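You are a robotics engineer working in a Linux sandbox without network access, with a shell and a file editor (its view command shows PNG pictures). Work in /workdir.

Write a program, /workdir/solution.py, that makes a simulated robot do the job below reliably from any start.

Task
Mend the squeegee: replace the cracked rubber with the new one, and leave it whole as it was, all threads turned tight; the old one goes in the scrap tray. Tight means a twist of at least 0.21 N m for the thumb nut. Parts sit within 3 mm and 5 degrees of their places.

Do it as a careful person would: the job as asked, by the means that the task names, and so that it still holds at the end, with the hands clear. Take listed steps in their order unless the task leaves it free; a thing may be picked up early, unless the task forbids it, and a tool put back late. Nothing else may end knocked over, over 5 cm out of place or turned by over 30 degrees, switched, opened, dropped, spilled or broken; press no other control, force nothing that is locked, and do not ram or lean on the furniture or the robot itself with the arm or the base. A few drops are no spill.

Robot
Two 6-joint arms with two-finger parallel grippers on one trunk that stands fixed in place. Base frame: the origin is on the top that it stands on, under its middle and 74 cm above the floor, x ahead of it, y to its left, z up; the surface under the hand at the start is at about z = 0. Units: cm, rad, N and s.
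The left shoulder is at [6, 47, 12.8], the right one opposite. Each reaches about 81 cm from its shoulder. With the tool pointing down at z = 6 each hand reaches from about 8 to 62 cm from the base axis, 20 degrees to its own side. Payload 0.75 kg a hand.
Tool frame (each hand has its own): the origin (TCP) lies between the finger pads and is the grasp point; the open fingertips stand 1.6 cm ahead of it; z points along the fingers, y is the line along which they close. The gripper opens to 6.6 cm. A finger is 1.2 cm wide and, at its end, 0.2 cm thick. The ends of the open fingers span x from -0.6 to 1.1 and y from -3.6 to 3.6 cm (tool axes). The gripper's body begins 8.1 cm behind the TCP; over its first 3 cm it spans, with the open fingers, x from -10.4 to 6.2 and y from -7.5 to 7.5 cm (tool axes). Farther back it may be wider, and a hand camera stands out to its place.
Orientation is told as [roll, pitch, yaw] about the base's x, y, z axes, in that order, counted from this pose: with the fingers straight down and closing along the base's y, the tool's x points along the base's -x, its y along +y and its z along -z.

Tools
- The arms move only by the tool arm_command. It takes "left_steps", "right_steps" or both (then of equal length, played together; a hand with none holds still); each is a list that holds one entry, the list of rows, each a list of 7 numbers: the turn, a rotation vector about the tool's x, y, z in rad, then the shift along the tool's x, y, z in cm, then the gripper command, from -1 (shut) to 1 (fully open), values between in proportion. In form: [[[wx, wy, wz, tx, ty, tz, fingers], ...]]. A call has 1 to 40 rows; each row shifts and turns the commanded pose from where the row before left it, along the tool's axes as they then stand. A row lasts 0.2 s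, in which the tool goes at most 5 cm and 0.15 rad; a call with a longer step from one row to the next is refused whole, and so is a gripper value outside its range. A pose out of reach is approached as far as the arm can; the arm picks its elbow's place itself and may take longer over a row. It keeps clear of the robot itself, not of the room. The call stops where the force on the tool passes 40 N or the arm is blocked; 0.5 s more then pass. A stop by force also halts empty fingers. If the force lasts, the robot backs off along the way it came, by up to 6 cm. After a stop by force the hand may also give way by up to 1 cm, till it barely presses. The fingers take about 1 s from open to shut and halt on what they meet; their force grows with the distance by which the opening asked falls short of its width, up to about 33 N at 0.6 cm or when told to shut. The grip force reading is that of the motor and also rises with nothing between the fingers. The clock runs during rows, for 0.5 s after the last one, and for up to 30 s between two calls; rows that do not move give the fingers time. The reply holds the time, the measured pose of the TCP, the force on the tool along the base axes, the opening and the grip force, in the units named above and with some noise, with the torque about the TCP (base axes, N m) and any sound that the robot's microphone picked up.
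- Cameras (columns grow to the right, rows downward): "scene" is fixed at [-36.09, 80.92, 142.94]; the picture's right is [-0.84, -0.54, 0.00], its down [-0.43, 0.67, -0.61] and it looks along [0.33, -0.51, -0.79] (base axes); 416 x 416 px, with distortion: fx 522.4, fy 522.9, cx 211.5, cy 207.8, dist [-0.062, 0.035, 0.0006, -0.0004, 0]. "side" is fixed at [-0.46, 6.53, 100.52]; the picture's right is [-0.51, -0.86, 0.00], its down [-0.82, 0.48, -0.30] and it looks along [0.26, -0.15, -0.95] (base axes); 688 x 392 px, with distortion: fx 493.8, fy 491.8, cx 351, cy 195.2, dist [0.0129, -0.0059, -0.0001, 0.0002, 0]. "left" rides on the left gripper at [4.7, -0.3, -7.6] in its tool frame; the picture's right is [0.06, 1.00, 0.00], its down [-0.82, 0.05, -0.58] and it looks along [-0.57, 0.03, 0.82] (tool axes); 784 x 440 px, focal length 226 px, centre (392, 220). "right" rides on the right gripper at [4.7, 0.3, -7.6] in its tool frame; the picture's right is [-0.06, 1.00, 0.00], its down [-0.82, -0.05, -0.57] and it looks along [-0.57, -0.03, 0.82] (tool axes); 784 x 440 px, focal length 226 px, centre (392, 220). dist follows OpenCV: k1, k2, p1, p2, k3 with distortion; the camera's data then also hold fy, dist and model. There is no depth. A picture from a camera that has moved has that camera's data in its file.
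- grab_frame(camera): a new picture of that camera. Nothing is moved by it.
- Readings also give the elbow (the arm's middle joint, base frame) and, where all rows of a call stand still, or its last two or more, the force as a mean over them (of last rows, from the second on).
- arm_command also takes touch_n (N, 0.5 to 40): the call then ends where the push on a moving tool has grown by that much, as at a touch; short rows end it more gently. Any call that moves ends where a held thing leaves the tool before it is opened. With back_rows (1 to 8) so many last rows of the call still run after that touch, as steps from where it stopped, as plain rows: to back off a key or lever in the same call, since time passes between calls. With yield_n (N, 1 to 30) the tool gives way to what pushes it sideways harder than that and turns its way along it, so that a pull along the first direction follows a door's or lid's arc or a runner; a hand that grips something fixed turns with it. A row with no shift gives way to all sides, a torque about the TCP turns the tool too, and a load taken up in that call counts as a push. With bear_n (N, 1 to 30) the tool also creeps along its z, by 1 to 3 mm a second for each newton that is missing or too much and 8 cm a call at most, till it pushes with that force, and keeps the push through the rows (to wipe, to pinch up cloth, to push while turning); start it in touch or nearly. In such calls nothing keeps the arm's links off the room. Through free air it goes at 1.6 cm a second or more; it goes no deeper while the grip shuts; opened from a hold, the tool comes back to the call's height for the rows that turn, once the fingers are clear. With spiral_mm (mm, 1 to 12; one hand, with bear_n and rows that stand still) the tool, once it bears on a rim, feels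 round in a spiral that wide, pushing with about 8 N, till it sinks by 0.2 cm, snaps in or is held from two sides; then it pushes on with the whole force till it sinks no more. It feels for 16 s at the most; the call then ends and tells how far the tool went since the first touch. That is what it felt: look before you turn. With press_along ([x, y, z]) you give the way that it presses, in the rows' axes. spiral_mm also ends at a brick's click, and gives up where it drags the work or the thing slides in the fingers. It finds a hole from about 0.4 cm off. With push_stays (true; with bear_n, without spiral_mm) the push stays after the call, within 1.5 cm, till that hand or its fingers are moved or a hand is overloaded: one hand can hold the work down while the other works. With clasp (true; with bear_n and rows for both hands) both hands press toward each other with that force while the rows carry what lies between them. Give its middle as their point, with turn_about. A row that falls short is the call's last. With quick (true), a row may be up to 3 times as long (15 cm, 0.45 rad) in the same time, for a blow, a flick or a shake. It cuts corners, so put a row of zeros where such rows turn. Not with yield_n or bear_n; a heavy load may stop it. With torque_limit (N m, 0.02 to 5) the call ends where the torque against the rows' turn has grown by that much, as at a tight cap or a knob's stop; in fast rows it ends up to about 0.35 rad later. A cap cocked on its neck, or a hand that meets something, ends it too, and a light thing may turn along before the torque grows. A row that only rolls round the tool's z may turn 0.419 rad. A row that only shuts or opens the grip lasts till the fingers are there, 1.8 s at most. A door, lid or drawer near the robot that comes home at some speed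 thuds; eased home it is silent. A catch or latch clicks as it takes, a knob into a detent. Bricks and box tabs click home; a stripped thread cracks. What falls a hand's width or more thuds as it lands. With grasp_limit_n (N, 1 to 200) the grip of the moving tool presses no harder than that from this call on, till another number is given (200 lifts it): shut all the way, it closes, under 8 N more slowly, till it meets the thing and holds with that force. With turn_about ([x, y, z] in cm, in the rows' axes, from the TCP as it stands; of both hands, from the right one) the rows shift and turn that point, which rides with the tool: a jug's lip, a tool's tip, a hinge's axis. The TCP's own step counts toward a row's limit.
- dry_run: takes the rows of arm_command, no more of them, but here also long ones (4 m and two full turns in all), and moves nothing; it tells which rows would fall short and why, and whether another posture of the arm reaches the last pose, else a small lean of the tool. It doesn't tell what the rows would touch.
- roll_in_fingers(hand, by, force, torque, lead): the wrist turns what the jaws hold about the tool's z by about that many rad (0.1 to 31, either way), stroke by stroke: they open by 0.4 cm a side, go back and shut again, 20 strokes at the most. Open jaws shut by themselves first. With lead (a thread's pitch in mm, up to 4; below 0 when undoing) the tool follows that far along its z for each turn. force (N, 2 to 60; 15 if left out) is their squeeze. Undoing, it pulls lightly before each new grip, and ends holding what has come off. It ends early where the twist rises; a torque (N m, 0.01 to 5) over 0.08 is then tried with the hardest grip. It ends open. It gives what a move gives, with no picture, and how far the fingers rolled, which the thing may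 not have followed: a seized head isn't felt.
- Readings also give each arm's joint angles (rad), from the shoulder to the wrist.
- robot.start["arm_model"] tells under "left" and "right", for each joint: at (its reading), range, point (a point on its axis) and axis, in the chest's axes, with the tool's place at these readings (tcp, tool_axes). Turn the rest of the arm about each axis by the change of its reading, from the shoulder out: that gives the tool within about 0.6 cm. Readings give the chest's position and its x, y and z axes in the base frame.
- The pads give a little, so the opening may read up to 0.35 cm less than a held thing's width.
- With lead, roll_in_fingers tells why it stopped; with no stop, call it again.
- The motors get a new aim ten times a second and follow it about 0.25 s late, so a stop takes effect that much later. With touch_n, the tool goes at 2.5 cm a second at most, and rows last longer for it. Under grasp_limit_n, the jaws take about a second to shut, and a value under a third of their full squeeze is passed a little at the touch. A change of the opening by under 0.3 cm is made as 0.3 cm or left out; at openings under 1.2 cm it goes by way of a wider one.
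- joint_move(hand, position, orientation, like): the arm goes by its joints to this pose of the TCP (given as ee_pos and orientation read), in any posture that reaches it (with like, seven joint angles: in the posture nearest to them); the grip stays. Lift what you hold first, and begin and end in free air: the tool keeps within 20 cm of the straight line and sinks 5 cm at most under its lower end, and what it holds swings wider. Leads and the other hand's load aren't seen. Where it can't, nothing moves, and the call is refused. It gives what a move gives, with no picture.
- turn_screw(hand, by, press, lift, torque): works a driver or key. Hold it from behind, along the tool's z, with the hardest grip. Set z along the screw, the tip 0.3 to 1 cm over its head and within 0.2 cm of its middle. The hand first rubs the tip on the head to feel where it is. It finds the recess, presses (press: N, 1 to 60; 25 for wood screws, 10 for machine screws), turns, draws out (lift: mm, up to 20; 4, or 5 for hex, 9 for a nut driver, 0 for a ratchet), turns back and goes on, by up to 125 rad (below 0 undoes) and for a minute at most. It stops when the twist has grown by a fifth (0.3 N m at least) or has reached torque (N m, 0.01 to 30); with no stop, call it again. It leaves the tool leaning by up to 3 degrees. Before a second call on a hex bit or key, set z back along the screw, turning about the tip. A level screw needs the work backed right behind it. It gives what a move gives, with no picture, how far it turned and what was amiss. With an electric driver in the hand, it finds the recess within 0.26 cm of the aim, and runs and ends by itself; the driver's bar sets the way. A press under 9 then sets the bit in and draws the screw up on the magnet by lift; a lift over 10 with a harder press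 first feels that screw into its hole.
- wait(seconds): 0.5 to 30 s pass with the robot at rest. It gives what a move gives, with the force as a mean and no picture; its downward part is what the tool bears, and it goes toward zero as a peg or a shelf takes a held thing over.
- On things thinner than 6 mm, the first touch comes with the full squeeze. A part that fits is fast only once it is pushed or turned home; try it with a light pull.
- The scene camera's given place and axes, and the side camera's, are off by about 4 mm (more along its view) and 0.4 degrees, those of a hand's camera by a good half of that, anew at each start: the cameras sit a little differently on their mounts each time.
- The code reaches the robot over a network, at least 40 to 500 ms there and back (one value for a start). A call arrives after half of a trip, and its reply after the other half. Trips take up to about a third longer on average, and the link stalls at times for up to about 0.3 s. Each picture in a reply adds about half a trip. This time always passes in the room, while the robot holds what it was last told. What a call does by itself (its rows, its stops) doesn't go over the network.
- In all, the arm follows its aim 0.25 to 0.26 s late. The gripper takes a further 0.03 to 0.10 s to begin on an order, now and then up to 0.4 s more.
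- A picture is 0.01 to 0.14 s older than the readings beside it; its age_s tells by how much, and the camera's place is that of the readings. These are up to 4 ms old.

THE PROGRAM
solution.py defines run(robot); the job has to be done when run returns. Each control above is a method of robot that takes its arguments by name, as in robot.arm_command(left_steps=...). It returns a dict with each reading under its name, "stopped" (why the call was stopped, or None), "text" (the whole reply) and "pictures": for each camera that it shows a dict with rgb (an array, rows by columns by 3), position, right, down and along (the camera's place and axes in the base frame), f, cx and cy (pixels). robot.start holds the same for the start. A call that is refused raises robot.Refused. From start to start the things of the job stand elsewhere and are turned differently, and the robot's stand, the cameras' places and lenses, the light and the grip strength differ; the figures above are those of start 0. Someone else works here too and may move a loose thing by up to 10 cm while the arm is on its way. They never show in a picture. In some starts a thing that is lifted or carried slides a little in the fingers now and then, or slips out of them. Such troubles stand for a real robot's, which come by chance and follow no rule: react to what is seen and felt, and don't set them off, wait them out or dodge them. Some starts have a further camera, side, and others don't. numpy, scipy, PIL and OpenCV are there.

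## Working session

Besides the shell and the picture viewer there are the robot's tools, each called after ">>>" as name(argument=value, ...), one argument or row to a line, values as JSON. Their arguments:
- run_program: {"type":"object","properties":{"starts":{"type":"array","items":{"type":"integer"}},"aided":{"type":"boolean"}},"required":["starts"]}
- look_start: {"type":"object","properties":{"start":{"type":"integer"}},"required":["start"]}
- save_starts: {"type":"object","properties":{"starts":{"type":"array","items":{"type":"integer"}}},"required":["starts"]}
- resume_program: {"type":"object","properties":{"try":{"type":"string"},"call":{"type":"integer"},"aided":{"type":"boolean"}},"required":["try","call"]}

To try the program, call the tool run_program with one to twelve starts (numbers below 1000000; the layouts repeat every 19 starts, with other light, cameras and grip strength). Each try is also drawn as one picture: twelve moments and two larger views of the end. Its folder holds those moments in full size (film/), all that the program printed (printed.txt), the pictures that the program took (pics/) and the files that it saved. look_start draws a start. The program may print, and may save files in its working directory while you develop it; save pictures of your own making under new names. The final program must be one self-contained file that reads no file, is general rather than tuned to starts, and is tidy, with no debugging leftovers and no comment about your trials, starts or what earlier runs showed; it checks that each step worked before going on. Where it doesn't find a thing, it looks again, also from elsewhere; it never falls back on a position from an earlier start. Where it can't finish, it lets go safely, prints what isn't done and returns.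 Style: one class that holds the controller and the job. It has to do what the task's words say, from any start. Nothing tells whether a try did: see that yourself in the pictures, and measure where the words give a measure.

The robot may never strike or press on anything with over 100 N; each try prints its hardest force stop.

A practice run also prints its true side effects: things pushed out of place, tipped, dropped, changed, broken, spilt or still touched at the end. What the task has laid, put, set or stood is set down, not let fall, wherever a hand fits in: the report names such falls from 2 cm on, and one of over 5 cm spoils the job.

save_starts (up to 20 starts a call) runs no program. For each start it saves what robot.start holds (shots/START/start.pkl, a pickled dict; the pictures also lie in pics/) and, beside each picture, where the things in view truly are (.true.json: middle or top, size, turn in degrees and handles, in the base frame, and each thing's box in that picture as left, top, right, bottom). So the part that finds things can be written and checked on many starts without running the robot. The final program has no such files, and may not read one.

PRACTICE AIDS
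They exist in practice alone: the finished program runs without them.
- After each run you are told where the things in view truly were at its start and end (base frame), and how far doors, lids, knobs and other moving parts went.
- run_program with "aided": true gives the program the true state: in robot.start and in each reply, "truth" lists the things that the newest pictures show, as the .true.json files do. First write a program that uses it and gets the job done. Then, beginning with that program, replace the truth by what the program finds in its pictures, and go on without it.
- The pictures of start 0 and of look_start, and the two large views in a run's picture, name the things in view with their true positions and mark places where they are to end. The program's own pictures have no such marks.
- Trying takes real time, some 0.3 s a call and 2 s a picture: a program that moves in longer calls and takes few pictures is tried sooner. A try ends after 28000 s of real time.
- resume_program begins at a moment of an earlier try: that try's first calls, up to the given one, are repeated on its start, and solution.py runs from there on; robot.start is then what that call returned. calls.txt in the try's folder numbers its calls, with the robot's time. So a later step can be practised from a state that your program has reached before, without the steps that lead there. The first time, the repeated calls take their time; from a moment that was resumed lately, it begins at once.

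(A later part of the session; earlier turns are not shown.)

```bash
cd /workdir; cat src/d_vision.py
```

```text
# ---------------------------------------------------------------- pictures

# Outline of a finger, y counted from its pad: along the back, across the tip, along the far side.
FINGER = np.array([[1.382, 1.608, -1.5], [0.778, 0.024, 1.723], [-0.207, -0.007, 1.627], [-1.919, 0.474, -3.0]])
KNUCKLE = np.array([[2.80, 0.3, -4.85], [2.80, 9.0, -4.85], [0.0, 9.0, -6.0], [-2.5, 0.5, -4.5]])


def camera_pose(picture):
    axes = np.column_stack([picture["right"], picture["down"], picture["along"]])
    return frame(picture["position"], Rotation.from_matrix(axes).as_matrix())


def project(view, points):
    """Pixels of points given in the camera's frame."""
    x, y = (points[..., :2] / np.maximum(points[..., 2:], 0.05)).transpose(-1, *range(points.ndim - 1))
    k1, k2, p1, p2, k3 = view.dist
    r2 = np.minimum(x * x + y * y, 1.5)
    scale = 1 + r2 * (k1 + r2 * (k2 + r2 * k3))
    return np.stack([view.fx * (x * scale + 2 * p1 * x * y + p2 * (r2 + 2 * x * x)) + view.cx,
                     view.fy * (y * scale + 2 * p2 * x * y + p1 * (r2 + 2 * y * y)) + view.cy], -1)


def sample(image, pixels):
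    """The image at any array of pixels; zero outside it."""
    grid = pixels.reshape(-1, pixels.shape[-2], 2).astype(np.float32)
    values = cv2.remap(image, grid[..., 0], grid[..., 1], cv2.INTER_LINEAR)
    return values.reshape(pixels.shape[:-1] + image.shape[2:])


def make_view(picture, pose):
    """A picture with its lens and, for each paint, how likely each pixel is to show it."""
    rgb = picture["rgb"].astype(np.float32)
    view = Record(rgb=cv2.GaussianBlur(rgb, (0, 0), 0.6), clear=np.ones(rgb.shape[:2], np.float32),
                  fx=picture["f"], fy=picture.get("fy", picture["f"]), cx=picture["cx"] - 0.5, cy=picture["cy"] - 0.5,
                  dist=picture.get("dist", np.zeros(5)), pose=pose)
    logs = np.log(cv2.GaussianBlur(rgb, (0, 0), 0.8) + 8)
    chroma = logs[..., [0, 2]] - logs[..., 1:2]
    top = np.stack(np.meshgrid(np.arange(0.0, 60), np.arange(-50.0, 50), [0.0]), -1)[:, :, 0]
    on_top = project(view, carry(inverse(view.pose), top))
    tints = sample(chroma, on_top)[sample(view.rgb, on_top).mean(-1) > 70]
    tints = tints[np.linalg.norm(tints, axis=-1) < 0.25]
    if len(tints) > 20:
        chroma -= np.median(tints, axis=0)
    likely = []
    for start, end, width in PAINTS.values():
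        start, span = np.float32(start), np.float32(end) - np.float32(start)
        share = np.clip((chroma - start) @ span / (span @ span), 0, 1)
        likely.append(np.exp(-((chroma - start - share[..., None] * span) ** 2).sum(-1) / (2 * width ** 2)))
    view.paint = np.array(likely) / (np.sum(likely, axis=0) + np.float32(0.01))
    view.light = logs.mean(-1)
    return view


def finger_points(points, gap, side):
    return (points + (0, gap / 2, 0)) * (1, side, 1)


def mask_fingers(view, mount, gap):
    """Mark what the hand's own fingers hide."""
    wedge = np.array([FINGER[1] + 2 * (FINGER[0] - FINGER[1]), FINGER[1], FINGER[2], KNUCKLE[3]])
    for side in (1, -1):
        for outline in (wedge, KNUCKLE):
            pixels = project(view, carry(inverse(mount), finger_points(outline, gap, side)))
            cv2.fillPoly(view.clear, [pixels.round().astype(np.int32)], 0.0)
    view.clear[int(view.clear.shape[0] * 0.85):] = 0
    view.clear = cv2.erode(view.clear, np.ones((3, 3), np.uint8))


def peak(strength, score, steps):
    """Per row: the step of best score, refined by the strength round it, and that score."""
    rows = np.arange(len(score))[:, None]
    best = np.clip(score.argmax(1), 3, len(steps) - 4)[:, None] + np.arange(-3, 4)
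    weight = np.maximum(strength[rows, best], 0) ** 2 + 1e-9
    return (weight * steps[best]).sum(1) / weight.sum(1), score.max(1)


def fit_mount(shots, mount):
    """Where the camera really sits on the hand, from the fingers' outlines in (view, gap) shots."""
    spread, offset = np.array([0.25] * 3 + [0.004] * 3), np.zeros(6)
    lines = [(view, finger_points(FINGER[i] + np.linspace(*span)[:, None] * (FINGER[i + 1] - FINGER[i]), gap, side), side)
             for view, gap in shots for side in (1, -1)
             for i, span in enumerate(((0.1, 0.97, 25), (0.2, 0.8, 8), (0.03, 0.9, 25)))]

    def pixels(step):
        back = inverse(frame(mount[:3, 3] + step[:3], mount[:3, :3] @ twist(step)[:3, :3]))
        return [project(view, carry(back, points)) for view, points, _ in lines]

    for reach in (24, 16, 8, 4, 3):
        steps, targets, normals, good = np.arange(-reach, reach + 0.1, 0.5), [], [], []
        for (view, _, side), at in zip(lines, pixels(offset)):
            normal = unit(at[-1] - at[0])[::-1] * (-side, side)
            bright = sample(view.rgb, at[:, None] + steps[:, None] * normal).mean(-1)
            rise = np.gradient(bright, axis=1)
            shift, score = peak(rise, rise / (bright + 20) * (bright < 170), steps)
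            targets.append(at + shift[:, None] * normal)
            normals.append(np.broadcast_to(normal, at.shape))
            good.append(score > 0.04)
        targets, normals, good = map(np.concatenate, (targets, normals, good))

        def misses(step):
            return ((targets - np.concatenate(pixels(step))) * normals).sum(1)

        for scale in (reach / 2, reach / 4, reach / 8, reach / 8):
            miss = misses(offset)
            slope = np.column_stack([(miss - misses(offset + 1e-5 * axis)) / 1e-5 for axis in np.eye(6)])
            weight = good / (1 + (miss / scale) ** 2) ** 2 / 0.4 ** 2
            offset = offset + np.linalg.solve(slope.T @ (slope * weight[:, None]) + np.diag(spread ** -2),
                                              slope.T @ (weight * miss) - offset / spread ** 2)
    return frame(mount[:3, 3] + offset[:3], mount[:3, :3] @ twist(offset)[:3, :3]), np.mean(good & (abs(miss) < 0.8))


# ---------------------------------------------------------------- fitting shapes to a picture

def lineage(bodies, name):
    return [] if name is None else [name] + lineage(bodies, bodies[name].parent)


def placed(bodies, name):
    """A body's pose in the base frame."""
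    body = bodies[name]
    return body.pose if body.parent is None else placed(bodies, body.parent) @ body.pose


def cast(seen, rays):
    """Depth and paint of the first solid on each ray from the camera; the bare top counts as grey."""
    depth, paint = np.full(len(rays), np.inf), np.zeros(len(rays), int)
    for solids, pose in seen:
        origin, local = inverse(pose)[:3, 3], rays @ pose[:3, :3]
        for solid in solids:
            rate = local @ solid.normals.T
            reach = (solid.offsets - solid.normals @ origin) / np.where(abs(rate) < 1e-9, 1e-9, rate)
            enter, leave = np.where(rate < 0, reach, 0).max(1), np.where(rate >= 0, reach, np.inf).min(1)
            hit = (enter < leave) & (enter < depth)
            depth[hit], paint[hit] = enter[hit], PAINT_NAMES.index(solid.paint)
    return depth, paint


def outline(view, bodies):
    """The edge samples that the camera should see, in its frame, with the paints inside and outside."""
    back = inverse(placed(bodies, "camera"))
    poses = {name: back @ placed(bodies, name) for name, body in bodies.items() if body.shape}
    tables = []
    for name, pose in poses.items():
        edges = bodies[name].shape.edges
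        point = carry(pose, edges["point"])
        along, face, other = (edges[key] @ pose[:3, :3].T for key in ("along", "face", "other"))
        facing, flank, lip = (face * point).sum(1), ~edges["face"].any(1), edges["kind"] != OUTLINE
        out = unit(np.cross(along, point))
        out *= np.where(flank | ((out * np.where(lip[:, None], other, face + other)).sum(1) > 0), 1, -1)[:, None]
        keep = np.where(lip, facing < 0, flank | (facing * (other * point).sum(1) < 0)) & (point[:, 2] > 2)
        tables.append((np.full(keep.sum(), name), (point + out * edges["radius"][:, None])[keep], along[keep],
                       out[keep], edges["paint"][keep], edges["kind"][keep]))
    owner, point, along, out, inside, kind = (np.concatenate(column) for column in zip(*tables))
    pixel = project(view, point)
    normal = unit(project(view, point + 0.01 * along) - pixel)[:, ::-1] * (1, -1)
    normal *= np.sign(((project(view, point + 0.01 * out) - pixel) * normal).sum(1))[:, None]
    solids, step = [(bodies[name].shape.solids, pose) for name, pose in poses.items()], out * point[:, 2:] / view.fx
    distance = np.linalg.norm(point, axis=1)
    near, inner = cast(solids, unit(point - 1.5 * step))
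    far, outside = cast(solids, unit(point + 1.5 * step))
    keep = (np.minimum(near, far) > distance - np.where(kind == OUTLINE, 0.9, 0.4)) & (inner == inside)
    keep &= (kind != OUTLINE) | (outside != inside)
    keep &= sample(view.clear, pixel[:, None] + np.array([[-2.5], [0.0], [2.5]]) * normal[:, None]).min(1) > 0.99
    return Record(owner=owner[keep], point=point[keep], pixel=pixel[keep], normal=normal[keep],
                  inside=inside[keep], outside=outside[keep], hole=kind[keep] == HOLE)


def find_edges(view, edges, reach):
    """How far along its normal each expected edge lies in the picture, and how clearly it shows."""
    steps = np.arange(-reach - 3, reach + 3.1, 0.5)
    pixels = edges.pixel[:, None] + steps[:, None] * edges.normal[:, None]
    paints, rows = np.array([sample(paint, pixels) for paint in view.paint]), np.arange(len(pixels))
    kernel = np.float32([[1, 1, 1, 1, 0, 0, 0, -1, -1, -1, -1]]) / 4
    colours = sample(view.rgb, pixels)
    darker, fading, falling = (cv2.filter2D(profile, -1, kernel, borderType=cv2.BORDER_REPLICATE) for profile in
                               (np.log(colours + 8), paints[edges.inside, rows], paints[edges.outside, rows]))
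    within = np.roll(paints[edges.inside, rows], 4, axis=1)
    change = np.where((edges.inside == edges.outside)[:, None], np.minimum(2 * abs(darker).max(-1), 0.7) * within,
                      (fading - falling) / 2)
    change = np.where(edges.hole[:, None], np.maximum(np.minimum(1.5 * darker.mean(-1), 1), fading), change)
    strength = np.linalg.norm(np.gradient(colours, axis=1), axis=-1)
    clear = cv2.erode(sample(view.clear, pixels), np.ones((1, 7), np.uint8)) > 0.99
    score = change * strength / (strength + 8) * clear * (abs(steps) <= reach) * (1 - 0.4 * (steps / reach) ** 2)
    return peak(strength, score, steps)


def fit_scene(view, bodies, free, doubt, reaches):
    """Move the free bodies, whose joint covariance is `doubt`, till their outlines meet the picture's edges.

    Gives their steps, the covariance left, and for each body how many edge samples were expected and met.
    """
    before, stiffness = bodies, np.linalg.inv(doubt)
    bodies = {name: Record(**vars(body)) for name, body in before.items()}
    fit = Record(steps=np.zeros(len(doubt)), doubt=doubt, expected=Counter(), met=Counter(), bodies=bodies)
    for reach in reaches:
        edges = outline(view, bodies)
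        if len(edges.point) == 0:
            return fit
        shift, score = find_edges(view, edges, reach)
        pull = np.column_stack([((project(view, edges.point + 1e-4 * axis) - edges.pixel) * edges.normal).sum(1) / 1e-4
                                for axis in np.eye(3)])
        back, slopes = inverse(placed(bodies, "camera")), []
        for name in free:
            pose = back @ placed(bodies, name)
            riders = [owner for owner in bodies if name in lineage(bodies, owner)]
            sign = np.isin(edges.owner, riders).astype(float) - ("camera" in riders)
            lever = np.cross(edges.point - pose[:3, 3], pull)
            slopes.append(sign[:, None] * np.c_[pull @ pose[:3, :3], lever @ pose[:3, :3]])
        slope = np.hstack(slopes)
        trust, step = np.clip(score * 3 - 0.2, 0, 1) / 0.7 ** 2, np.zeros(len(doubt))
        for scale in np.geomspace(reach, max(0.8, reach / 4), 5):
            weight = trust / (1 + ((shift - slope @ step) / scale) ** 2) ** 2 / max(1.0, scale) ** 2
            firmness = slope.T @ (slope * weight[:, None]) + stiffness
            step = np.linalg.solve(firmness, slope.T @ (weight * shift) - stiffness @ fit.steps)
        for name, part in zip(free, step.reshape(-1, 6)):
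            bodies[name].pose = bodies[name].pose @ twist(part)
        fit.steps = np.concatenate([untwist(inverse(before[name].pose) @ bodies[name].pose) for name in free])
    edges.met = (trust > 0.3) & (abs(shift - slope @ step) < 1.2)
    fit.doubt, fit.edges = np.linalg.inv(firmness), edges
    fit.expected, fit.met = Counter(edges.owner), Counter(edges.owner[edges.met])
    return fit


# ---------------------------------------------------------------- searching the top

CELL = 0.5
TOP_LOW, TOP_SIZE = np.array([-15.0, -70.0]), (180, 280)


def from_above(views, paint, height):
    """Evidence for (+) or against (-) a paint at that height over each cell of the top."""
    cells = np.stack(np.meshgrid(*map(np.arange, TOP_SIZE), indexing="ij"), -1) * CELL + TOP_LOW
    points, total, count = np.dstack([cells, np.full(TOP_SIZE, height)]), 0.0, 0.0
    for view in views:
        local = carry(inverse(view.pose), points)
        pixels = project(view, local)
        shown = sample(view.clear * (view.light > 3.9), pixels) * (local[..., 2] > 0.3 * np.linalg.norm(local, axis=-1))
        total = total + shown * (2 * sample(view.paint[PAINT_NAMES.index(paint)], pixels) - 1)
        count = count + shown
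    return (total / np.maximum(count, 1)).astype(np.float32)


def search(views, patches, near=None, within=np.inf, turn=np.pi, taken=()):
    """The flat pose at which the patches (paint, height, x0, x1, y0, y1) best explain the views, and its score.

    A patch counts for its own paint inside it and against that paint in a border round it.
    """
    half = int(max(np.abs([patch[2:] for patch in patches]).max() * 1.25 + 2, 4) / CELL)
    x, y = np.meshgrid(*[np.arange(-half, half + 1) * CELL] * 2, indexing="ij")
    maps = [from_above(views, *patch[:2]) for patch in patches]
    cells = np.stack(np.meshgrid(*map(np.arange, TOP_SIZE), indexing="ij"), -1) * CELL + TOP_LOW
    centre = np.zeros(2) if near is None else near[:2, 3]
    allowed = np.linalg.norm(cells - centre, axis=-1) <= within
    for spot, radius in taken:
        allowed &= np.linalg.norm(cells - spot[:2], axis=-1) > radius
    best = (-np.inf, None)
    for yaw in np.arange(-turn, turn + 0.01, np.pi / 45) + (0 if near is None else yaw_of(near)):
        u, v = x * np.cos(yaw) + y * np.sin(yaw), y * np.cos(yaw) - x * np.sin(yaw)
        score, area = 0.0, 0.0
        for evidence, (_, _, x0, x1, y0, y1) in zip(maps, patches):
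            outside = np.maximum(np.maximum(x0 - u, u - x1), np.maximum(y0 - v, v - y1))
            inner = np.clip(0.5 - outside / CELL, 0, 1).astype(np.float32)
            border = ((outside > 0.6) & (outside < 2.0)).astype(np.float32)
            score = (score + cv2.filter2D(np.where(evidence > 0, evidence, 0.5 * evidence), -1, inner)
                     - cv2.filter2D(np.maximum(evidence, 0), -1, border))
            area += inner.sum()
        score = np.where(allowed, score / area, -np.inf)
        cell = np.unravel_index(score.argmax(), TOP_SIZE)
        if score[cell] > best[0]:
            best = (score[cell], flat(*cells[cell], yaw=yaw))
    return best[1], best[0]
```

```bash
cd /workdir; cat src/e_job.py; cat tmp/dbg.py; cat tmp/mk.sh
```

```text
# ---------------------------------------------------------------- the controller and the job

HANDS = {"left": -1, "right": 1}
SHAPES = make_shapes()
FULL_GAP, TIP = 6.6, 1.65
PLAY = np.array([0.003, 0.019, 0.010, 0.004, 0.0055, 0.005])  # lag of each joint behind its aim, from friction

# Standard deviations. An arm's error is six joint offsets, a shift of its foot and a small pose at the tool.
ARM_ERROR = np.r_[[0.04] * 6, 0.8, 0.8, 0.4, [0.0] * 6]
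ARM_DRIFT = np.r_[[0.0007] * 6, [0.01] * 3]
ARM_REST = np.r_[[0.05] * 3, [0.003] * 3]
LYING = np.array([1.0, 1.0, 0.005, 0.001, 0.001, 0.08])
SEATED = np.array([0.06, 0.06, 0.02, 0.003, 0.003, 0.01])
THREADED = np.array([0.01, 0.01, 0.2, 0.002, 0.002, 0.002])
GRIPPED = np.array([0.3, 0.15, 0.3, 0.06, 0.06, 0.03])

SEATS = {"old": flat(0, -RUBBER_HOLE_Y, PLATE_TOP), "new": flat(0, -RUBBER_HOLE_Y, PLATE_TOP),
         "strip": flat(0, 0, PLATE_TOP + RUBBER_THICK),
         "nut0": flat(-STUD_X, 0, PLATE_TOP + RUBBER_THICK + STRIP_THICK),
         "nut1": flat(STUD_X, 0, PLATE_TOP + RUBBER_THICK + STRIP_THICK)}
SQUEEGEE_PATCHES = [("red", 1.8, -9, 9, -4.15, -1.25), ("brown", 2.2, -9, 9, 1.25, 8.0)]


class Trouble(Exception):
    """A step didn't work out."""


def downward(position, yaw):
    return flat(*position, yaw) @ frame(rotation=POINTING_DOWN)


class Mender:
    def __init__(self, robot):
        self.robot, start = robot, robot.start
        chest = frame(start["chest position"], np.array(start["chest axes"]).T)
        self.bodies, self.arms, self.slots, size = {}, {}, {}, 0
        for name, length in [(hand, len(ARM_ERROR)) for hand in HANDS] + [(part, 6) for part in SHAPES]:
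            self.slots[name], size = slice(size, size + length), size + length
        self.doubt = np.zeros((size, size))
        for name, side in HANDS.items():
            chain = make_chain(start["arm_model"][name], chest)
            self.arms[name] = Record(name=name, side=side, chain=chain, error=np.zeros(len(ARM_ERROR)), grip=1.0,
                                     aim=chain.at, play=PLAY, lag_doubt=np.array([np.diag([p, p / 3]) ** 2 for p in PLAY]),
                                     mount=inverse(chain.tool) @ camera_pose(start["pictures"][name]))
            self.bodies[name] = Record(shape=None, pose=chain.tool, parent=None)
            self.forget(self.slots[name], ARM_ERROR)
        self.read(start)

    # ------------------------------------------------------------ what is known

    def forget(self, slot, spread):
        self.doubt[slot, :], self.doubt[:, slot] = 0.0, 0.0
        self.doubt[slot, slot] = np.diag(np.square(spread))

    def assume(self, name, parent, pose, spread):
        """Note a part at this pose on its parent: a hand, the handle, or None for the top."""
        self.bodies[name] = Record(shape=SHAPES[name], pose=pose, parent=parent, spread=spread)
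        self.forget(self.slots[name], spread)

    def where(self, name):
        return placed(self.bodies, name)

    def read(self, reply):
        """Take in a reply's readings; the finely read position sharpens the coarsely read joint angles."""
        for name, arm in self.arms.items():
            angles = np.array(reply[name + "_joint angles"])[JOINTS]
            pose, slope = forward(arm.chain, angles)
            arm.angles = angles + np.linalg.pinv(slope[:3]) @ carry(inverse(pose), reply[name + "_ee_pos"])
            arm.gap = reply[name + "_finger_gap"]
            self.bodies[name].pose = self.tool_at(arm, arm.angles)
        return reply

    @staticmethod
    def tool_at(arm, angles):
        return frame(arm.error[6:9]) @ forward(arm.chain, angles + arm.error[:6])[0] @ twist(arm.error[9:])

    @staticmethod
    def angles_for(arm, pose, guess=None):
        """Joint readings that put the tool truly at this pose, or None if it is out of reach."""
        if guess is None:
            bearing = np.arctan2(*(pose[:3, 3] - arm.chain.points[0])[1::-1])
            roll = wrap(bearing - yaw_of(pose) - np.pi)
            guess = np.array([arm.side * bearing, 0.2, 1.6, 0.0, 1.4, arm.side * roll])
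        angles, short = solve(arm.chain, frame(-arm.error[6:9]) @ pose @ inverse(twist(arm.error[9:])), guess)
        angles = angles - arm.error[:6]
        inside = (angles > arm.chain.range[:, 0] + 0.04) & (angles < arm.chain.range[:, 1] - 0.04)
        return angles if short < 0.01 and inside.all() else None

    # ------------------------------------------------------------ moving

    def play_rows(self, arm, rows, aim, **options):
        """Play rows (turn, shift) that lead the arm's aim to these angles. Gives why it was stopped, or None."""
        rows = [[*map(float, row), arm.grip] for row in rows]
        for first in range(0, len(rows), 40):
            reply = self.read(self.robot.arm_command(**{arm.name + "_steps": [rows[first:first + 40]]}, **options))
            if reply["stopped"]:
                self.lose_aim(arm)
                return reply["stopped"]
        arm.aim = aim
        return None

    def send(self, arm, aims, **options):
        """Lead the arm's aim through these joint angles."""
        poses, rows = [forward(arm.chain, angles)[0] for angles in [arm.aim, *aims]], []
        for before, after in zip(poses, poses[1:]):
            whole = untwist(inverse(before) @ after)
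            count = int(max(np.linalg.norm(whole[:3]) / 4.9, np.linalg.norm(whole[3:]) / 0.148)) + 1
            rows += [np.r_[whole[3:], whole[:3] @ twist(whole * i / count)[:3, :3]] / count for i in range(count)]
        return self.play_rows(arm, rows, aims[-1], **options)

    def roll(self, arm, angle, pace=0.41, **options):
        """Roll the wrist by an angle; above zero is clockwise as seen from above."""
        count = int(abs(angle) / pace) + 1
        aim = arm.aim + np.r_[np.zeros(5), arm.side * angle]
        return self.play_rows(arm, [(0, 0, angle / count, 0, 0, 0)] * count, aim, **options)

    @staticmethod
    def lose_aim(arm):
        arm.aim = arm.angles
        arm.lag_doubt[:, 0, :], arm.lag_doubt[:, :, 0] = 0.0, 0.0
        arm.lag_doubt[:, 0, 0] = arm.play ** 2

    def move(self, arm, pose, pace=4.0, **options):
        """Go straight to a pose, each joint's aim running ahead by its friction lag and easing off at the end."""
        goal, here = self.angles_for(arm, pose), self.where(arm.name)
        if goal is None:
            raise Trouble(f"a place is out of the {arm.name} arm's reach")
        count = int(max(np.linalg.norm(pose[:3, 3] - here[:3, 3]) / pace, abs(goal - arm.angles).max() / 0.14)) + 1
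        path = [arm.angles]
        for share in np.arange(1, count) / count:
            between = arm.angles + share * (goal - arm.angles)
            straight = frame(here[:3, 3] + share * (pose[:3, 3] - here[:3, 3]), self.tool_at(arm, between)[:3, :3])
            angles = self.angles_for(arm, straight, between)
            path.append(between if angles is None else angles)
        path = np.array(path + [goal])
        changes = np.diff(path, axis=0)
        ways = np.sign(changes) * (abs(changes) * count > 3e-4)
        aims = [path[0] + ways[0] * arm.play, *(path[1:] + ways * arm.play)]
        stopped = self.send(arm, aims + aims[-1:] * 2 + [goal], **options)
        if not stopped:
            self.learn_lag(arm, goal, ways[-1], changes[-1])
        return stopped

    @staticmethod
    def learn_lag(arm, goal, ways, speeds):
        """Update each joint's aim and lag from how far it ended from its goal."""
        arm.lag_doubt += np.diag([1.0, 0.5]) * ((0.02 * PLAY + 0.03 * abs(speeds)) ** 2)[:, None, None]
        lens = np.c_[abs(ways), -ways]
        shared = np.einsum("jab,jb->ja", arm.lag_doubt, lens)
        gain = shared / ((shared * lens).sum(1) + (0.0006 + 0.05 * abs(speeds)) ** 2)[:, None]
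        change = gain * (arm.angles - goal)[:, None]
        arm.lag_doubt -= gain[:, :, None] * shared[:, None, :]
        arm.aim, arm.play = goal + change[:, 0], np.clip(arm.play + change[:, 1], 0.3 * PLAY, 2 * PLAY)

    def reach(self, arm, pose, within=0.05, pace=4.0):
        """Move till the tool is that near to the pose."""
        for _ in range(5):
            stopped = self.move(arm, pose, pace)
            if stopped:
                raise Trouble(f"the {arm.name} arm was stopped ({stopped})")
            miss = untwist(inverse(pose) @ self.where(arm.name))
            if np.linalg.norm(miss * [1, 1, 0.5, 5, 5, 5]) < within:
                break

    def set_gap(self, arm, gap, **options):
        arm.grip = float(np.clip(2 * gap / FULL_GAP - 1, -1, 1))
        self.send(arm, [arm.aim] * 3, **options)

    # ------------------------------------------------------------ looking

    def view_from(self, arm):
        picture = self.robot.grab_frame(camera=arm.name)["pictures"][arm.name]
        view = make_view(picture, self.where(arm.name) @ arm.mount)
        mask_fingers(view, arm.mount, arm.gap)
        return view

    def match(self, arm, view, reaches=(12, 8, 5, 3, 2, 2)):
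        """Fit the hand and all parts to one of its views, without taking the result over yet."""
        parts = [name for name, body in self.bodies.items() if body.shape]
        own = self.slots[arm.name]
        arm.error[9:] = 0.0
        self.forget(slice(own.start + 9, own.stop), ARM_REST)
        self.doubt[own, own] += np.diag(np.r_[ARM_DRIFT, np.zeros(6)] ** 2)
        self.bodies[arm.name].pose = tool = self.tool_at(arm, arm.angles)
        lens = np.zeros((6 + 6 * len(parts), len(self.doubt)))
        lens[:6, own] = np.c_[forward(arm.chain, arm.angles + arm.error[:6])[1], np.r_[tool[:3, :3].T, np.zeros((3, 3))], np.eye(6)]
        for i, name in enumerate(parts, 1):
            slot, body = self.slots[name], self.bodies[name]
            lens[6 * i:6 * i + 6, slot] = np.eye(6)
            if body.parent is None:
                self.doubt[slot, slot] += np.diag((0.12 * body.spread) ** 2)
            else:
                self.forget(slot, body.spread)
        camera = Record(shape=None, pose=arm.mount, parent=arm.name)
        fit = fit_scene(view, {**self.bodies, "camera": camera}, [arm.name] + parts, lens @ self.doubt @ lens.T, reaches)
        fit.lens, fit.parts = lens, parts
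        return fit

    def accept(self, arm, fit):
        """Take a fit over: a Kalman update of both arms' errors and of the parts' poses."""
        prior = fit.lens @ self.doubt @ fit.lens.T
        gain = np.linalg.solve(prior, fit.lens @ self.doubt).T
        change = gain @ fit.steps
        self.doubt -= gain @ (prior - fit.doubt) @ gain.T
        self.doubt = (self.doubt + self.doubt.T) / 2
        for name, each in self.arms.items():
            each.error += change[self.slots[name]]
            self.bodies[name].pose = self.tool_at(each, each.angles)
        arm.error[9:] += untwist(inverse(self.where(arm.name)) @ fit.bodies[arm.name].pose)
        for name in [arm.name] + fit.parts:
            self.bodies[name].pose = fit.bodies[name].pose

import pickle, time
np.set_printoptions(precision=3, suppress=True, linewidth=200)
LOG = []
def log(*a):
    with open('log.txt', 'a') as f: print(*a, file=f)
def draw(view,fit,S=2):
    im=cv2.resize(np.clip(view.rgb,0,255).astype(np.uint8)[...,::-1],None,fx=S,fy=S,interpolation=cv2.INTER_CUBIC)
    m=cv2.resize(view.clear,None,fx=S,fy=S)<.5
    im[m]=im[m]*np.array([1,.7,.7])
    e=getattr(fit,'edges',None)
    if e is not None:
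        for i,p in enumerate(e.pixel):
            cv2.circle(im,(int((p[0]+.5)*S*16-8),int((p[1]+.5)*S*16-8)),16,(255,255,0) if e.met[i] else (255,0,255),-1,cv2.LINE_AA,4)
    return im
class Spy:
    def __init__(s, robot):
        s.robot=robot; s.start=robot.start; s.Refused=robot.Refused; s.n=0; s.last=robot.start; s.pic=None; s.truth=None
    def __getattr__(s, name):
        f=getattr(s.robot,name)
        def call(**k):
            s.n+=1
            r=f(**k)
            if name=='grab_frame':
                s.pic=r['pictures'][k['camera']]; s.truth=r.get('truth'); log(f'#{s.n} grab',k['camera']); return r
            if name=='dry_run': return r
            s.last=r
            h='left' if ('left_steps' in k or k.get('hand')=='left') else 'right'
            o={a:b for a,b in k.items() if not a.endswith('_steps')}
            extra=[l for l in r['text'].split('\n') if not l.startswith(('time','left','right','chest'))]
            log(f'#{s.n} t={r["time"]} {name} {h}',len(k[h+'_steps'][0]) if h+'_steps' in k else '',o,'pos',r[h+'_ee_pos'],'q6',r[h+'_joint angles'][6],'F',r[h+'_contact_force'],'T',r[h+'_ft_torque'],'gap',r[h+'_finger_gap'],r[h+'_gripper_force'],'STOP' if r['stopped'] else '',r['stopped'] or '',extra)
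            return r
        return call
def short(P):
    return np.r_[P[:3,3],np.degrees(Rotation.from_matrix(P[:3,:3]).as_euler('xyz'))].round(2).tolist()
class Debug(Mender):
    count=0
    def match(s,arm,view,*a,**k):
        state=pickle.dumps((s.bodies,s.arms,s.doubt))
        fit=super().match(arm,view,*a,**k)
        Debug.count+=1
        cv2.imwrite(f'fit{Debug.count:03d}.jpg',draw(view,fit),[cv2.IMWRITE_JPEG_QUALITY,88])
        pickle.dump((arm.name,s.robot.pic,state,a,k),open(f'fit{Debug.count:03d}.pkl','wb'))
        log(f'   fit{Debug.count:03d}',{str(n):f'{fit.met[n]}/{fit.expected[n]}' for n in fit.expected},'toolstep',fit.steps[:6])
        for n in fit.parts:
            if fit.expected[n]: log('       ',n,fit.bodies[n].parent,short(fit.bodies[n].pose))
        return fit
    def move(s,arm,pose,*a,**k):
        r=super().move(arm,pose,*a,**k)
        m=untwist(inverse(pose)@s.where(arm.name))
        log('     move to',pose[:3,3].round(2),'miss',(m[:3]*10).round(2),'mm',(m[3:]*1e3).round(1),'play',(arm.play*1e3).round(1))
        return r
    def tell(s,*names):
        for t in s.robot.truth or []:
            if any(n in t['name'] for n in names): log('   TRUE',t['name'],t.get('centre'),t.get('yaw'),t.get('tilt'),t.get('foot_top_z'))
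    def save(s,tag=''):
        pickle.dump({k:v for k,v in vars(s).items() if k!='robot'},open(f'state{s.robot.n:03d}{tag}.pkl','wb')); log('SAVED',s.robot.n,tag)
    @classmethod
    def load(cls,robot,path):
        s=cls.__new__(cls); vars(s).update(pickle.load(open(path,'rb'))); s.robot=robot
        for n,b in s.bodies.items():
            if b.shape: b.shape=SHAPES[n]
        return s
#!/bin/bash
cd /workdir; cat src/*.py "$@" > solution.py; python -c "import ast;ast.parse(open('solution.py').read())"
```

```bash
cd /workdir; cat tmp/x3.py; echo -----; cat tmp/x4.py; echo -----; cat tmp/x5.py; echo ----; cat tmp/refit.py; echo; cat tmp/lib.py; cat tmp/mont.py; cat tmp/lst.py
```

```text
class Exp(Debug):
    def look(s,arm,*a):
        v=s.view_from(arm); f=s.match(arm,v,*a); s.accept(arm,f); s.tell('nut','strip'); return f
    def prepare(s):
        st=s.robot.start
        for n,arm in s.arms.items():
            arm.mount,q=fit_mount([(make_view(st['pictures'][n],camera_pose(st['pictures'][n])),arm.gap)],arm.mount); log('mount',n,q)
        T={t['name']:t for t in st['truth']}; t=T['clamp strip']
        s.assume('handle',None,flat(*t['centre'][:2],0,np.radians(t['yaw'])),LYING*[.1,.1,1,1,1,.1])
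        for n in ('old','strip','nut0','nut1'): s.assume(n,'handle',SEATS[n],THREADED if 'nut' in n else SEATED)
        L,R=s.arms['left'],s.arms['right']
        s.move(L,downward((25,40,26),0))
        H=s.where('handle'); yaw=yaw_of(H)+np.pi/2
        s.move(R,downward(H[:3,3]+(0,0,16),yaw))
        v=s.view_from(R); P,sc=search([v],SQUEEGEE_PATCHES,H,6,0.3); log('search',sc,short(P))
        s.assume('handle',None,P,LYING)
        s.accept(R,s.match(R,v,(16,12,8,5,3,2,2)))
        s.reach(R,downward(s.where('handle')[:3,3]+(0,0,10),yaw+0.5),0.3); s.look(R)
        return R,yaw
    def yaw_for_roll(s,arm,p,roll):
        return np.arctan2(*(p-arm.chain.points[0])[1::-1])-roll
def run(robot):
    s=Exp(Spy(robot))
    R,yaw=s.prepare()
    s.set_gap(R,4.0)
    y0=s.yaw_for_roll(R,s.where('nut1')[:3,3],2.85)
    for z in (4.5,1.9):
        s.reach(R,downward(s.where('nut1')[:3,3]+(0,0,z),y0),0.15); s.look(R)
    for i in range(15):
        s.reach(R,downward(s.where('nut1')[:3,3]+(0,0,1.9),y0),0.08)
        s.set_gap(R,0,grasp_limit_n=200 if i==0 else 12)
        s.roll(R,-5.7)
        s.set_gap(R,3.8)
        s.roll(R,5.7)
        s.look(R); s.save()
-----

class Exp(Debug):
    def look(s,arm,*a):
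        v=s.view_from(arm); f=s.match(arm,v,*a); s.accept(arm,f); s.tell('nut'); return f
    def yaw_for_roll(s,arm,p,roll):
        return np.arctan2(*(p-arm.chain.points[0])[1::-1])-roll
    def press(s,arm,depth):
        goal=s.angles_for(arm,frame((0,0,-depth))@s.where(arm.name),arm.angles)
        d=goal-arm.angles
        s.send(arm,[goal+np.sign(d)*arm.play*(abs(d)>.1*abs(d).max())]*3)
def run(robot):
    s=Exp.load(Spy(robot),'/workdir/runs/007_start0/state119.pkl'); s.robot.n=119
    R=s.arms['right']
    y0=s.yaw_for_roll(R,s.where('nut1')[:3,3],-2.85)
    s.reach(R,downward(s.where('nut1')[:3,3]+(0,0,1.7),y0),0.1); s.look(R)
    s.set_gap(R,0,grasp_limit_n=15)
    s.assume('nut1','right',inverse(s.where('right'))@s.where('nut1'),GRIPPED)
    s.move(R,frame((0,0,2.5))@s.where('right'),1.0); s.look(R)
    for z in (4.9,4.5,4.5):
        t=carry(s.where('handle'),(5,0,z)); off=s.where('nut1')[:3,3]-s.where('right')[:3,3]
        s.reach(R,downward(t-off,y0),0.06); s.look(R); log('NUT in handle',short(inverse(s.where('handle'))@s.where('nut1')))
    s.save()
    t=carry(s.where('handle'),(5,0,3.3)); off=s.where('nut1')[:3,3]-s.where('right')[:3,3]
    s.move(R,downward(t-off,y0),0.3); s.look(R); log('NUT in handle',short(inverse(s.where('handle'))@s.where('nut1')))
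    s.save()
    for i in range(8):
        if i: 
            s.reach(R,downward(s.where('nut1')[:3,3]+(0,0,1.95),y0),0.15)
            s.set_gap(R,0,grasp_limit_n=12)
        s.press(R,0.4)
        st=s.roll(R,5.7,torque_limit=0.1)
        s.send(R,[R.angles]*2)
        s.set_gap(R,3.8)
        if i==0:
            P=inverse(s.where('handle'))@s.where('nut1'); s.assume('nut1','handle',flat(5,0,P[2,3]),THREADED)
        s.roll(R,-2.85-R.angles[5])
        s.look(R); s.save()
        if st: break
-----

class Exp(Debug):
    def look(s,arm,*a):
        v=s.view_from(arm); f=s.match(arm,v,*a); s.accept(arm,f); s.tell('nut','strip'); return f
    def yaw_for_roll(s,arm,p,roll):
        return np.arctan2(*(p-arm.chain.points[0])[1::-1])-roll
    def press(s,arm,depth):
        goal=s.angles_for(arm,frame((0,0,-depth))@s.where(arm.name),arm.angles)
        d=goal-arm.angles
        s.send(arm,[goal+np.sign(d)*arm.play*(abs(d)>.1*abs(d).max())]*3)
def run(robot):
    s=Exp.load(Spy(robot),'/workdir/runs/008_start0/state185.pkl'); s.robot.n=185
    R=s.arms['right']
    y0=s.yaw_for_roll(R,s.where('nut1')[:3,3],-2.85)
    for i in range(3):
        s.reach(R,downward(s.where('nut1')[:3,3]+(0,0,2.1),y0),0.15)
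        s.set_gap(R,0,grasp_limit_n=200)
        s.press(R,0.4)
        st=s.roll(R,5.7,torque_limit=0.12)
        if st: break
        s.send(R,[R.angles]*2)
        s.set_gap(R,3.8)
        s.roll(R,-2.85-R.angles[5])
        s.look(R); s.save()
    s.robot.grab_frame(camera='scene'); s.tell('nut','strip')
    s.press(R,0.4)
    s.roll(R,-0.6)
    for i in range(26):
        s.roll(R,0.06); log('   lag',(R.aim-R.angles)[5].round(3))
        if i%3==2: s.robot.grab_frame(camera='scene'); s.tell('nut','strip')
----
import glob,sys
for _f in sorted(glob.glob('/workdir/src/*.py'))+['/workdir/tmp/dbg.py']: exec(compile(open(_f).read(),_f,'exec'))
sys.path.insert(0,'/workdir/tmp')
from mont import mont
def restore(path):
    name,pic,state,a,k=pickle.load(open(path,'rb'))
    s=Mender.__new__(Mender); s.bodies,s.arms,s.doubt=pickle.loads(state)
    s.slots={};size=0
    for n,l in [(h,len(ARM_ERROR)) for h in HANDS]+[(p,6) for p in SHAPES]: s.slots[n]=slice(size,size+l); size+=l
    for n,b in s.bodies.items():
        if b.shape: b.shape=SHAPES[n]
    arm=s.arms[name]
    v=make_view(pic,s.where(name)@arm.mount); mask_fingers(v,arm.mount,arm.gap)
    return s,arm,v,a,k
def report(fit):
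    print({str(n):f'{fit.met[n]}/{fit.expected[n]}' for n in fit.expected})
    for n in fit.parts:
        if fit.expected[n]: print('      ',n,fit.bodies[n].parent,short(fit.bodies[n].pose))
if __name__=='__main__':
    ims=[]
    for p in sys.argv[2:]:
        s,arm,v,a,k=restore(f'{sys.argv[1]}/fit{int(p):03d}.pkl')
        fit=s.match(arm,v,*a,**k); report(fit); ims.append(draw(v,fit)[:620,250:1400])
    mont(ims,2 if len(ims)>2 else 1,'/workdir/tmp/m1.png',0.85 if len(ims)>2 else 1)

import glob,pickle,sys,json,time
for _f in sorted(glob.glob('/workdir/src/[a-d]_*.py')): exec(compile(open(_f).read(),_f,'exec'))
sys.path.insert(0,'/workdir/tmp')
from mont import mont
np.set_printoptions(precision=3,suppress=True,linewidth=200)
DOWN=np.diag([-1.,1,-1])
def reading(r,h): return frame(r[h+'_ee_pos'],Rotation.from_euler('xyz',r[h+'_orientation']).as_matrix()@DOWN)
def draw(view,fit,S=2,crop=None):
    im=cv2.resize(np.clip(view.rgb,0,255).astype(np.uint8)[...,::-1],None,fx=S,fy=S,interpolation=cv2.INTER_CUBIC)
    m=cv2.resize(view.clear,None,fx=S,fy=S)<.5
    im[m]=im[m]*np.array([1,.7,.7])+np.array([0,0,0])
    e=fit.edges
    for i,p in enumerate(e.pixel):
        ok=getattr(e,'met',np.zeros(len(e.pixel),bool))[i]
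        cv2.circle(im,(int((p[0]+.5)*S*16-8),int((p[1]+.5)*S*16-8)),16,(255,255,0) if ok else (255,0,255),-1,cv2.LINE_AA,4)
    if crop: im=im[crop[1]*S:crop[3]*S,crop[0]*S:crop[2]*S]
    return im
def body(shape,pose,spread,parent=None): return Record(shape=shape,pose=pose,spread=spread,parent=parent)
import cv2,numpy as np,sys
def mont(files,cols,out,scale=1,labels=None):
    ims=[]
    for i,f in enumerate(files):
        im=cv2.imread(f) if isinstance(f,str) else f.copy()
        if scale!=1: im=cv2.resize(im,None,fx=scale,fy=scale,interpolation=cv2.INTER_AREA if scale<1 else cv2.INTER_CUBIC)
        cv2.putText(im,str(labels[i] if labels else i),(5,20),0,0.6,(0,255,255),2)
        ims.append(im)
    h=max(i.shape[0] for i in ims);w=max(i.shape[1] for i in ims)
    rows=(len(ims)+cols-1)//cols
    M=np.zeros((rows*h,cols*w,3),np.uint8)
    for i,im in enumerate(ims):
        r,c=divmod(i,cols);M[r*h:r*h+im.shape[0],c*w:c*w+im.shape[1]]=im
    cv2.imwrite(out,M)
if __name__=='__main__':
    mont([f'shots/{s}/pics/000_scene.png' for s in range(19)],5,'tmp/m_scene.png')
    mont([f'shots/{s}/pics/000_side.png' for s in range(9)],3,'tmp/m_side1.png')
    mont([f'shots/{s}/pics/000_side.png' for s in range(9,19)],3,'tmp/m_side2.png',labels=list(range(9,19)))
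import json,pickle,glob
for s in range(19):
    d=pickle.load(open(f'shots/{s}/start.pkl','rb'))
    print('---',s,list(d['pictures']) if 'pictures' in d else [k for k in d if isinstance(d[k],dict) and 'rgb' in d[k]], d['left_ee_pos'],d['right_ee_pos'], d['chest position'])
    seen={}
    for f in glob.glob(f'shots/{s}/pics/*.true.json'):
        for t in json.load(open(f))['things']:
            seen[(t['name'],tuple(t.get('centre',t.get('top'))))]=t
    for k,t in sorted(seen.items()):
        print('  ',t['name'],k[1],t['size'],t['yaw'],t.get('foot_top_z'))
```

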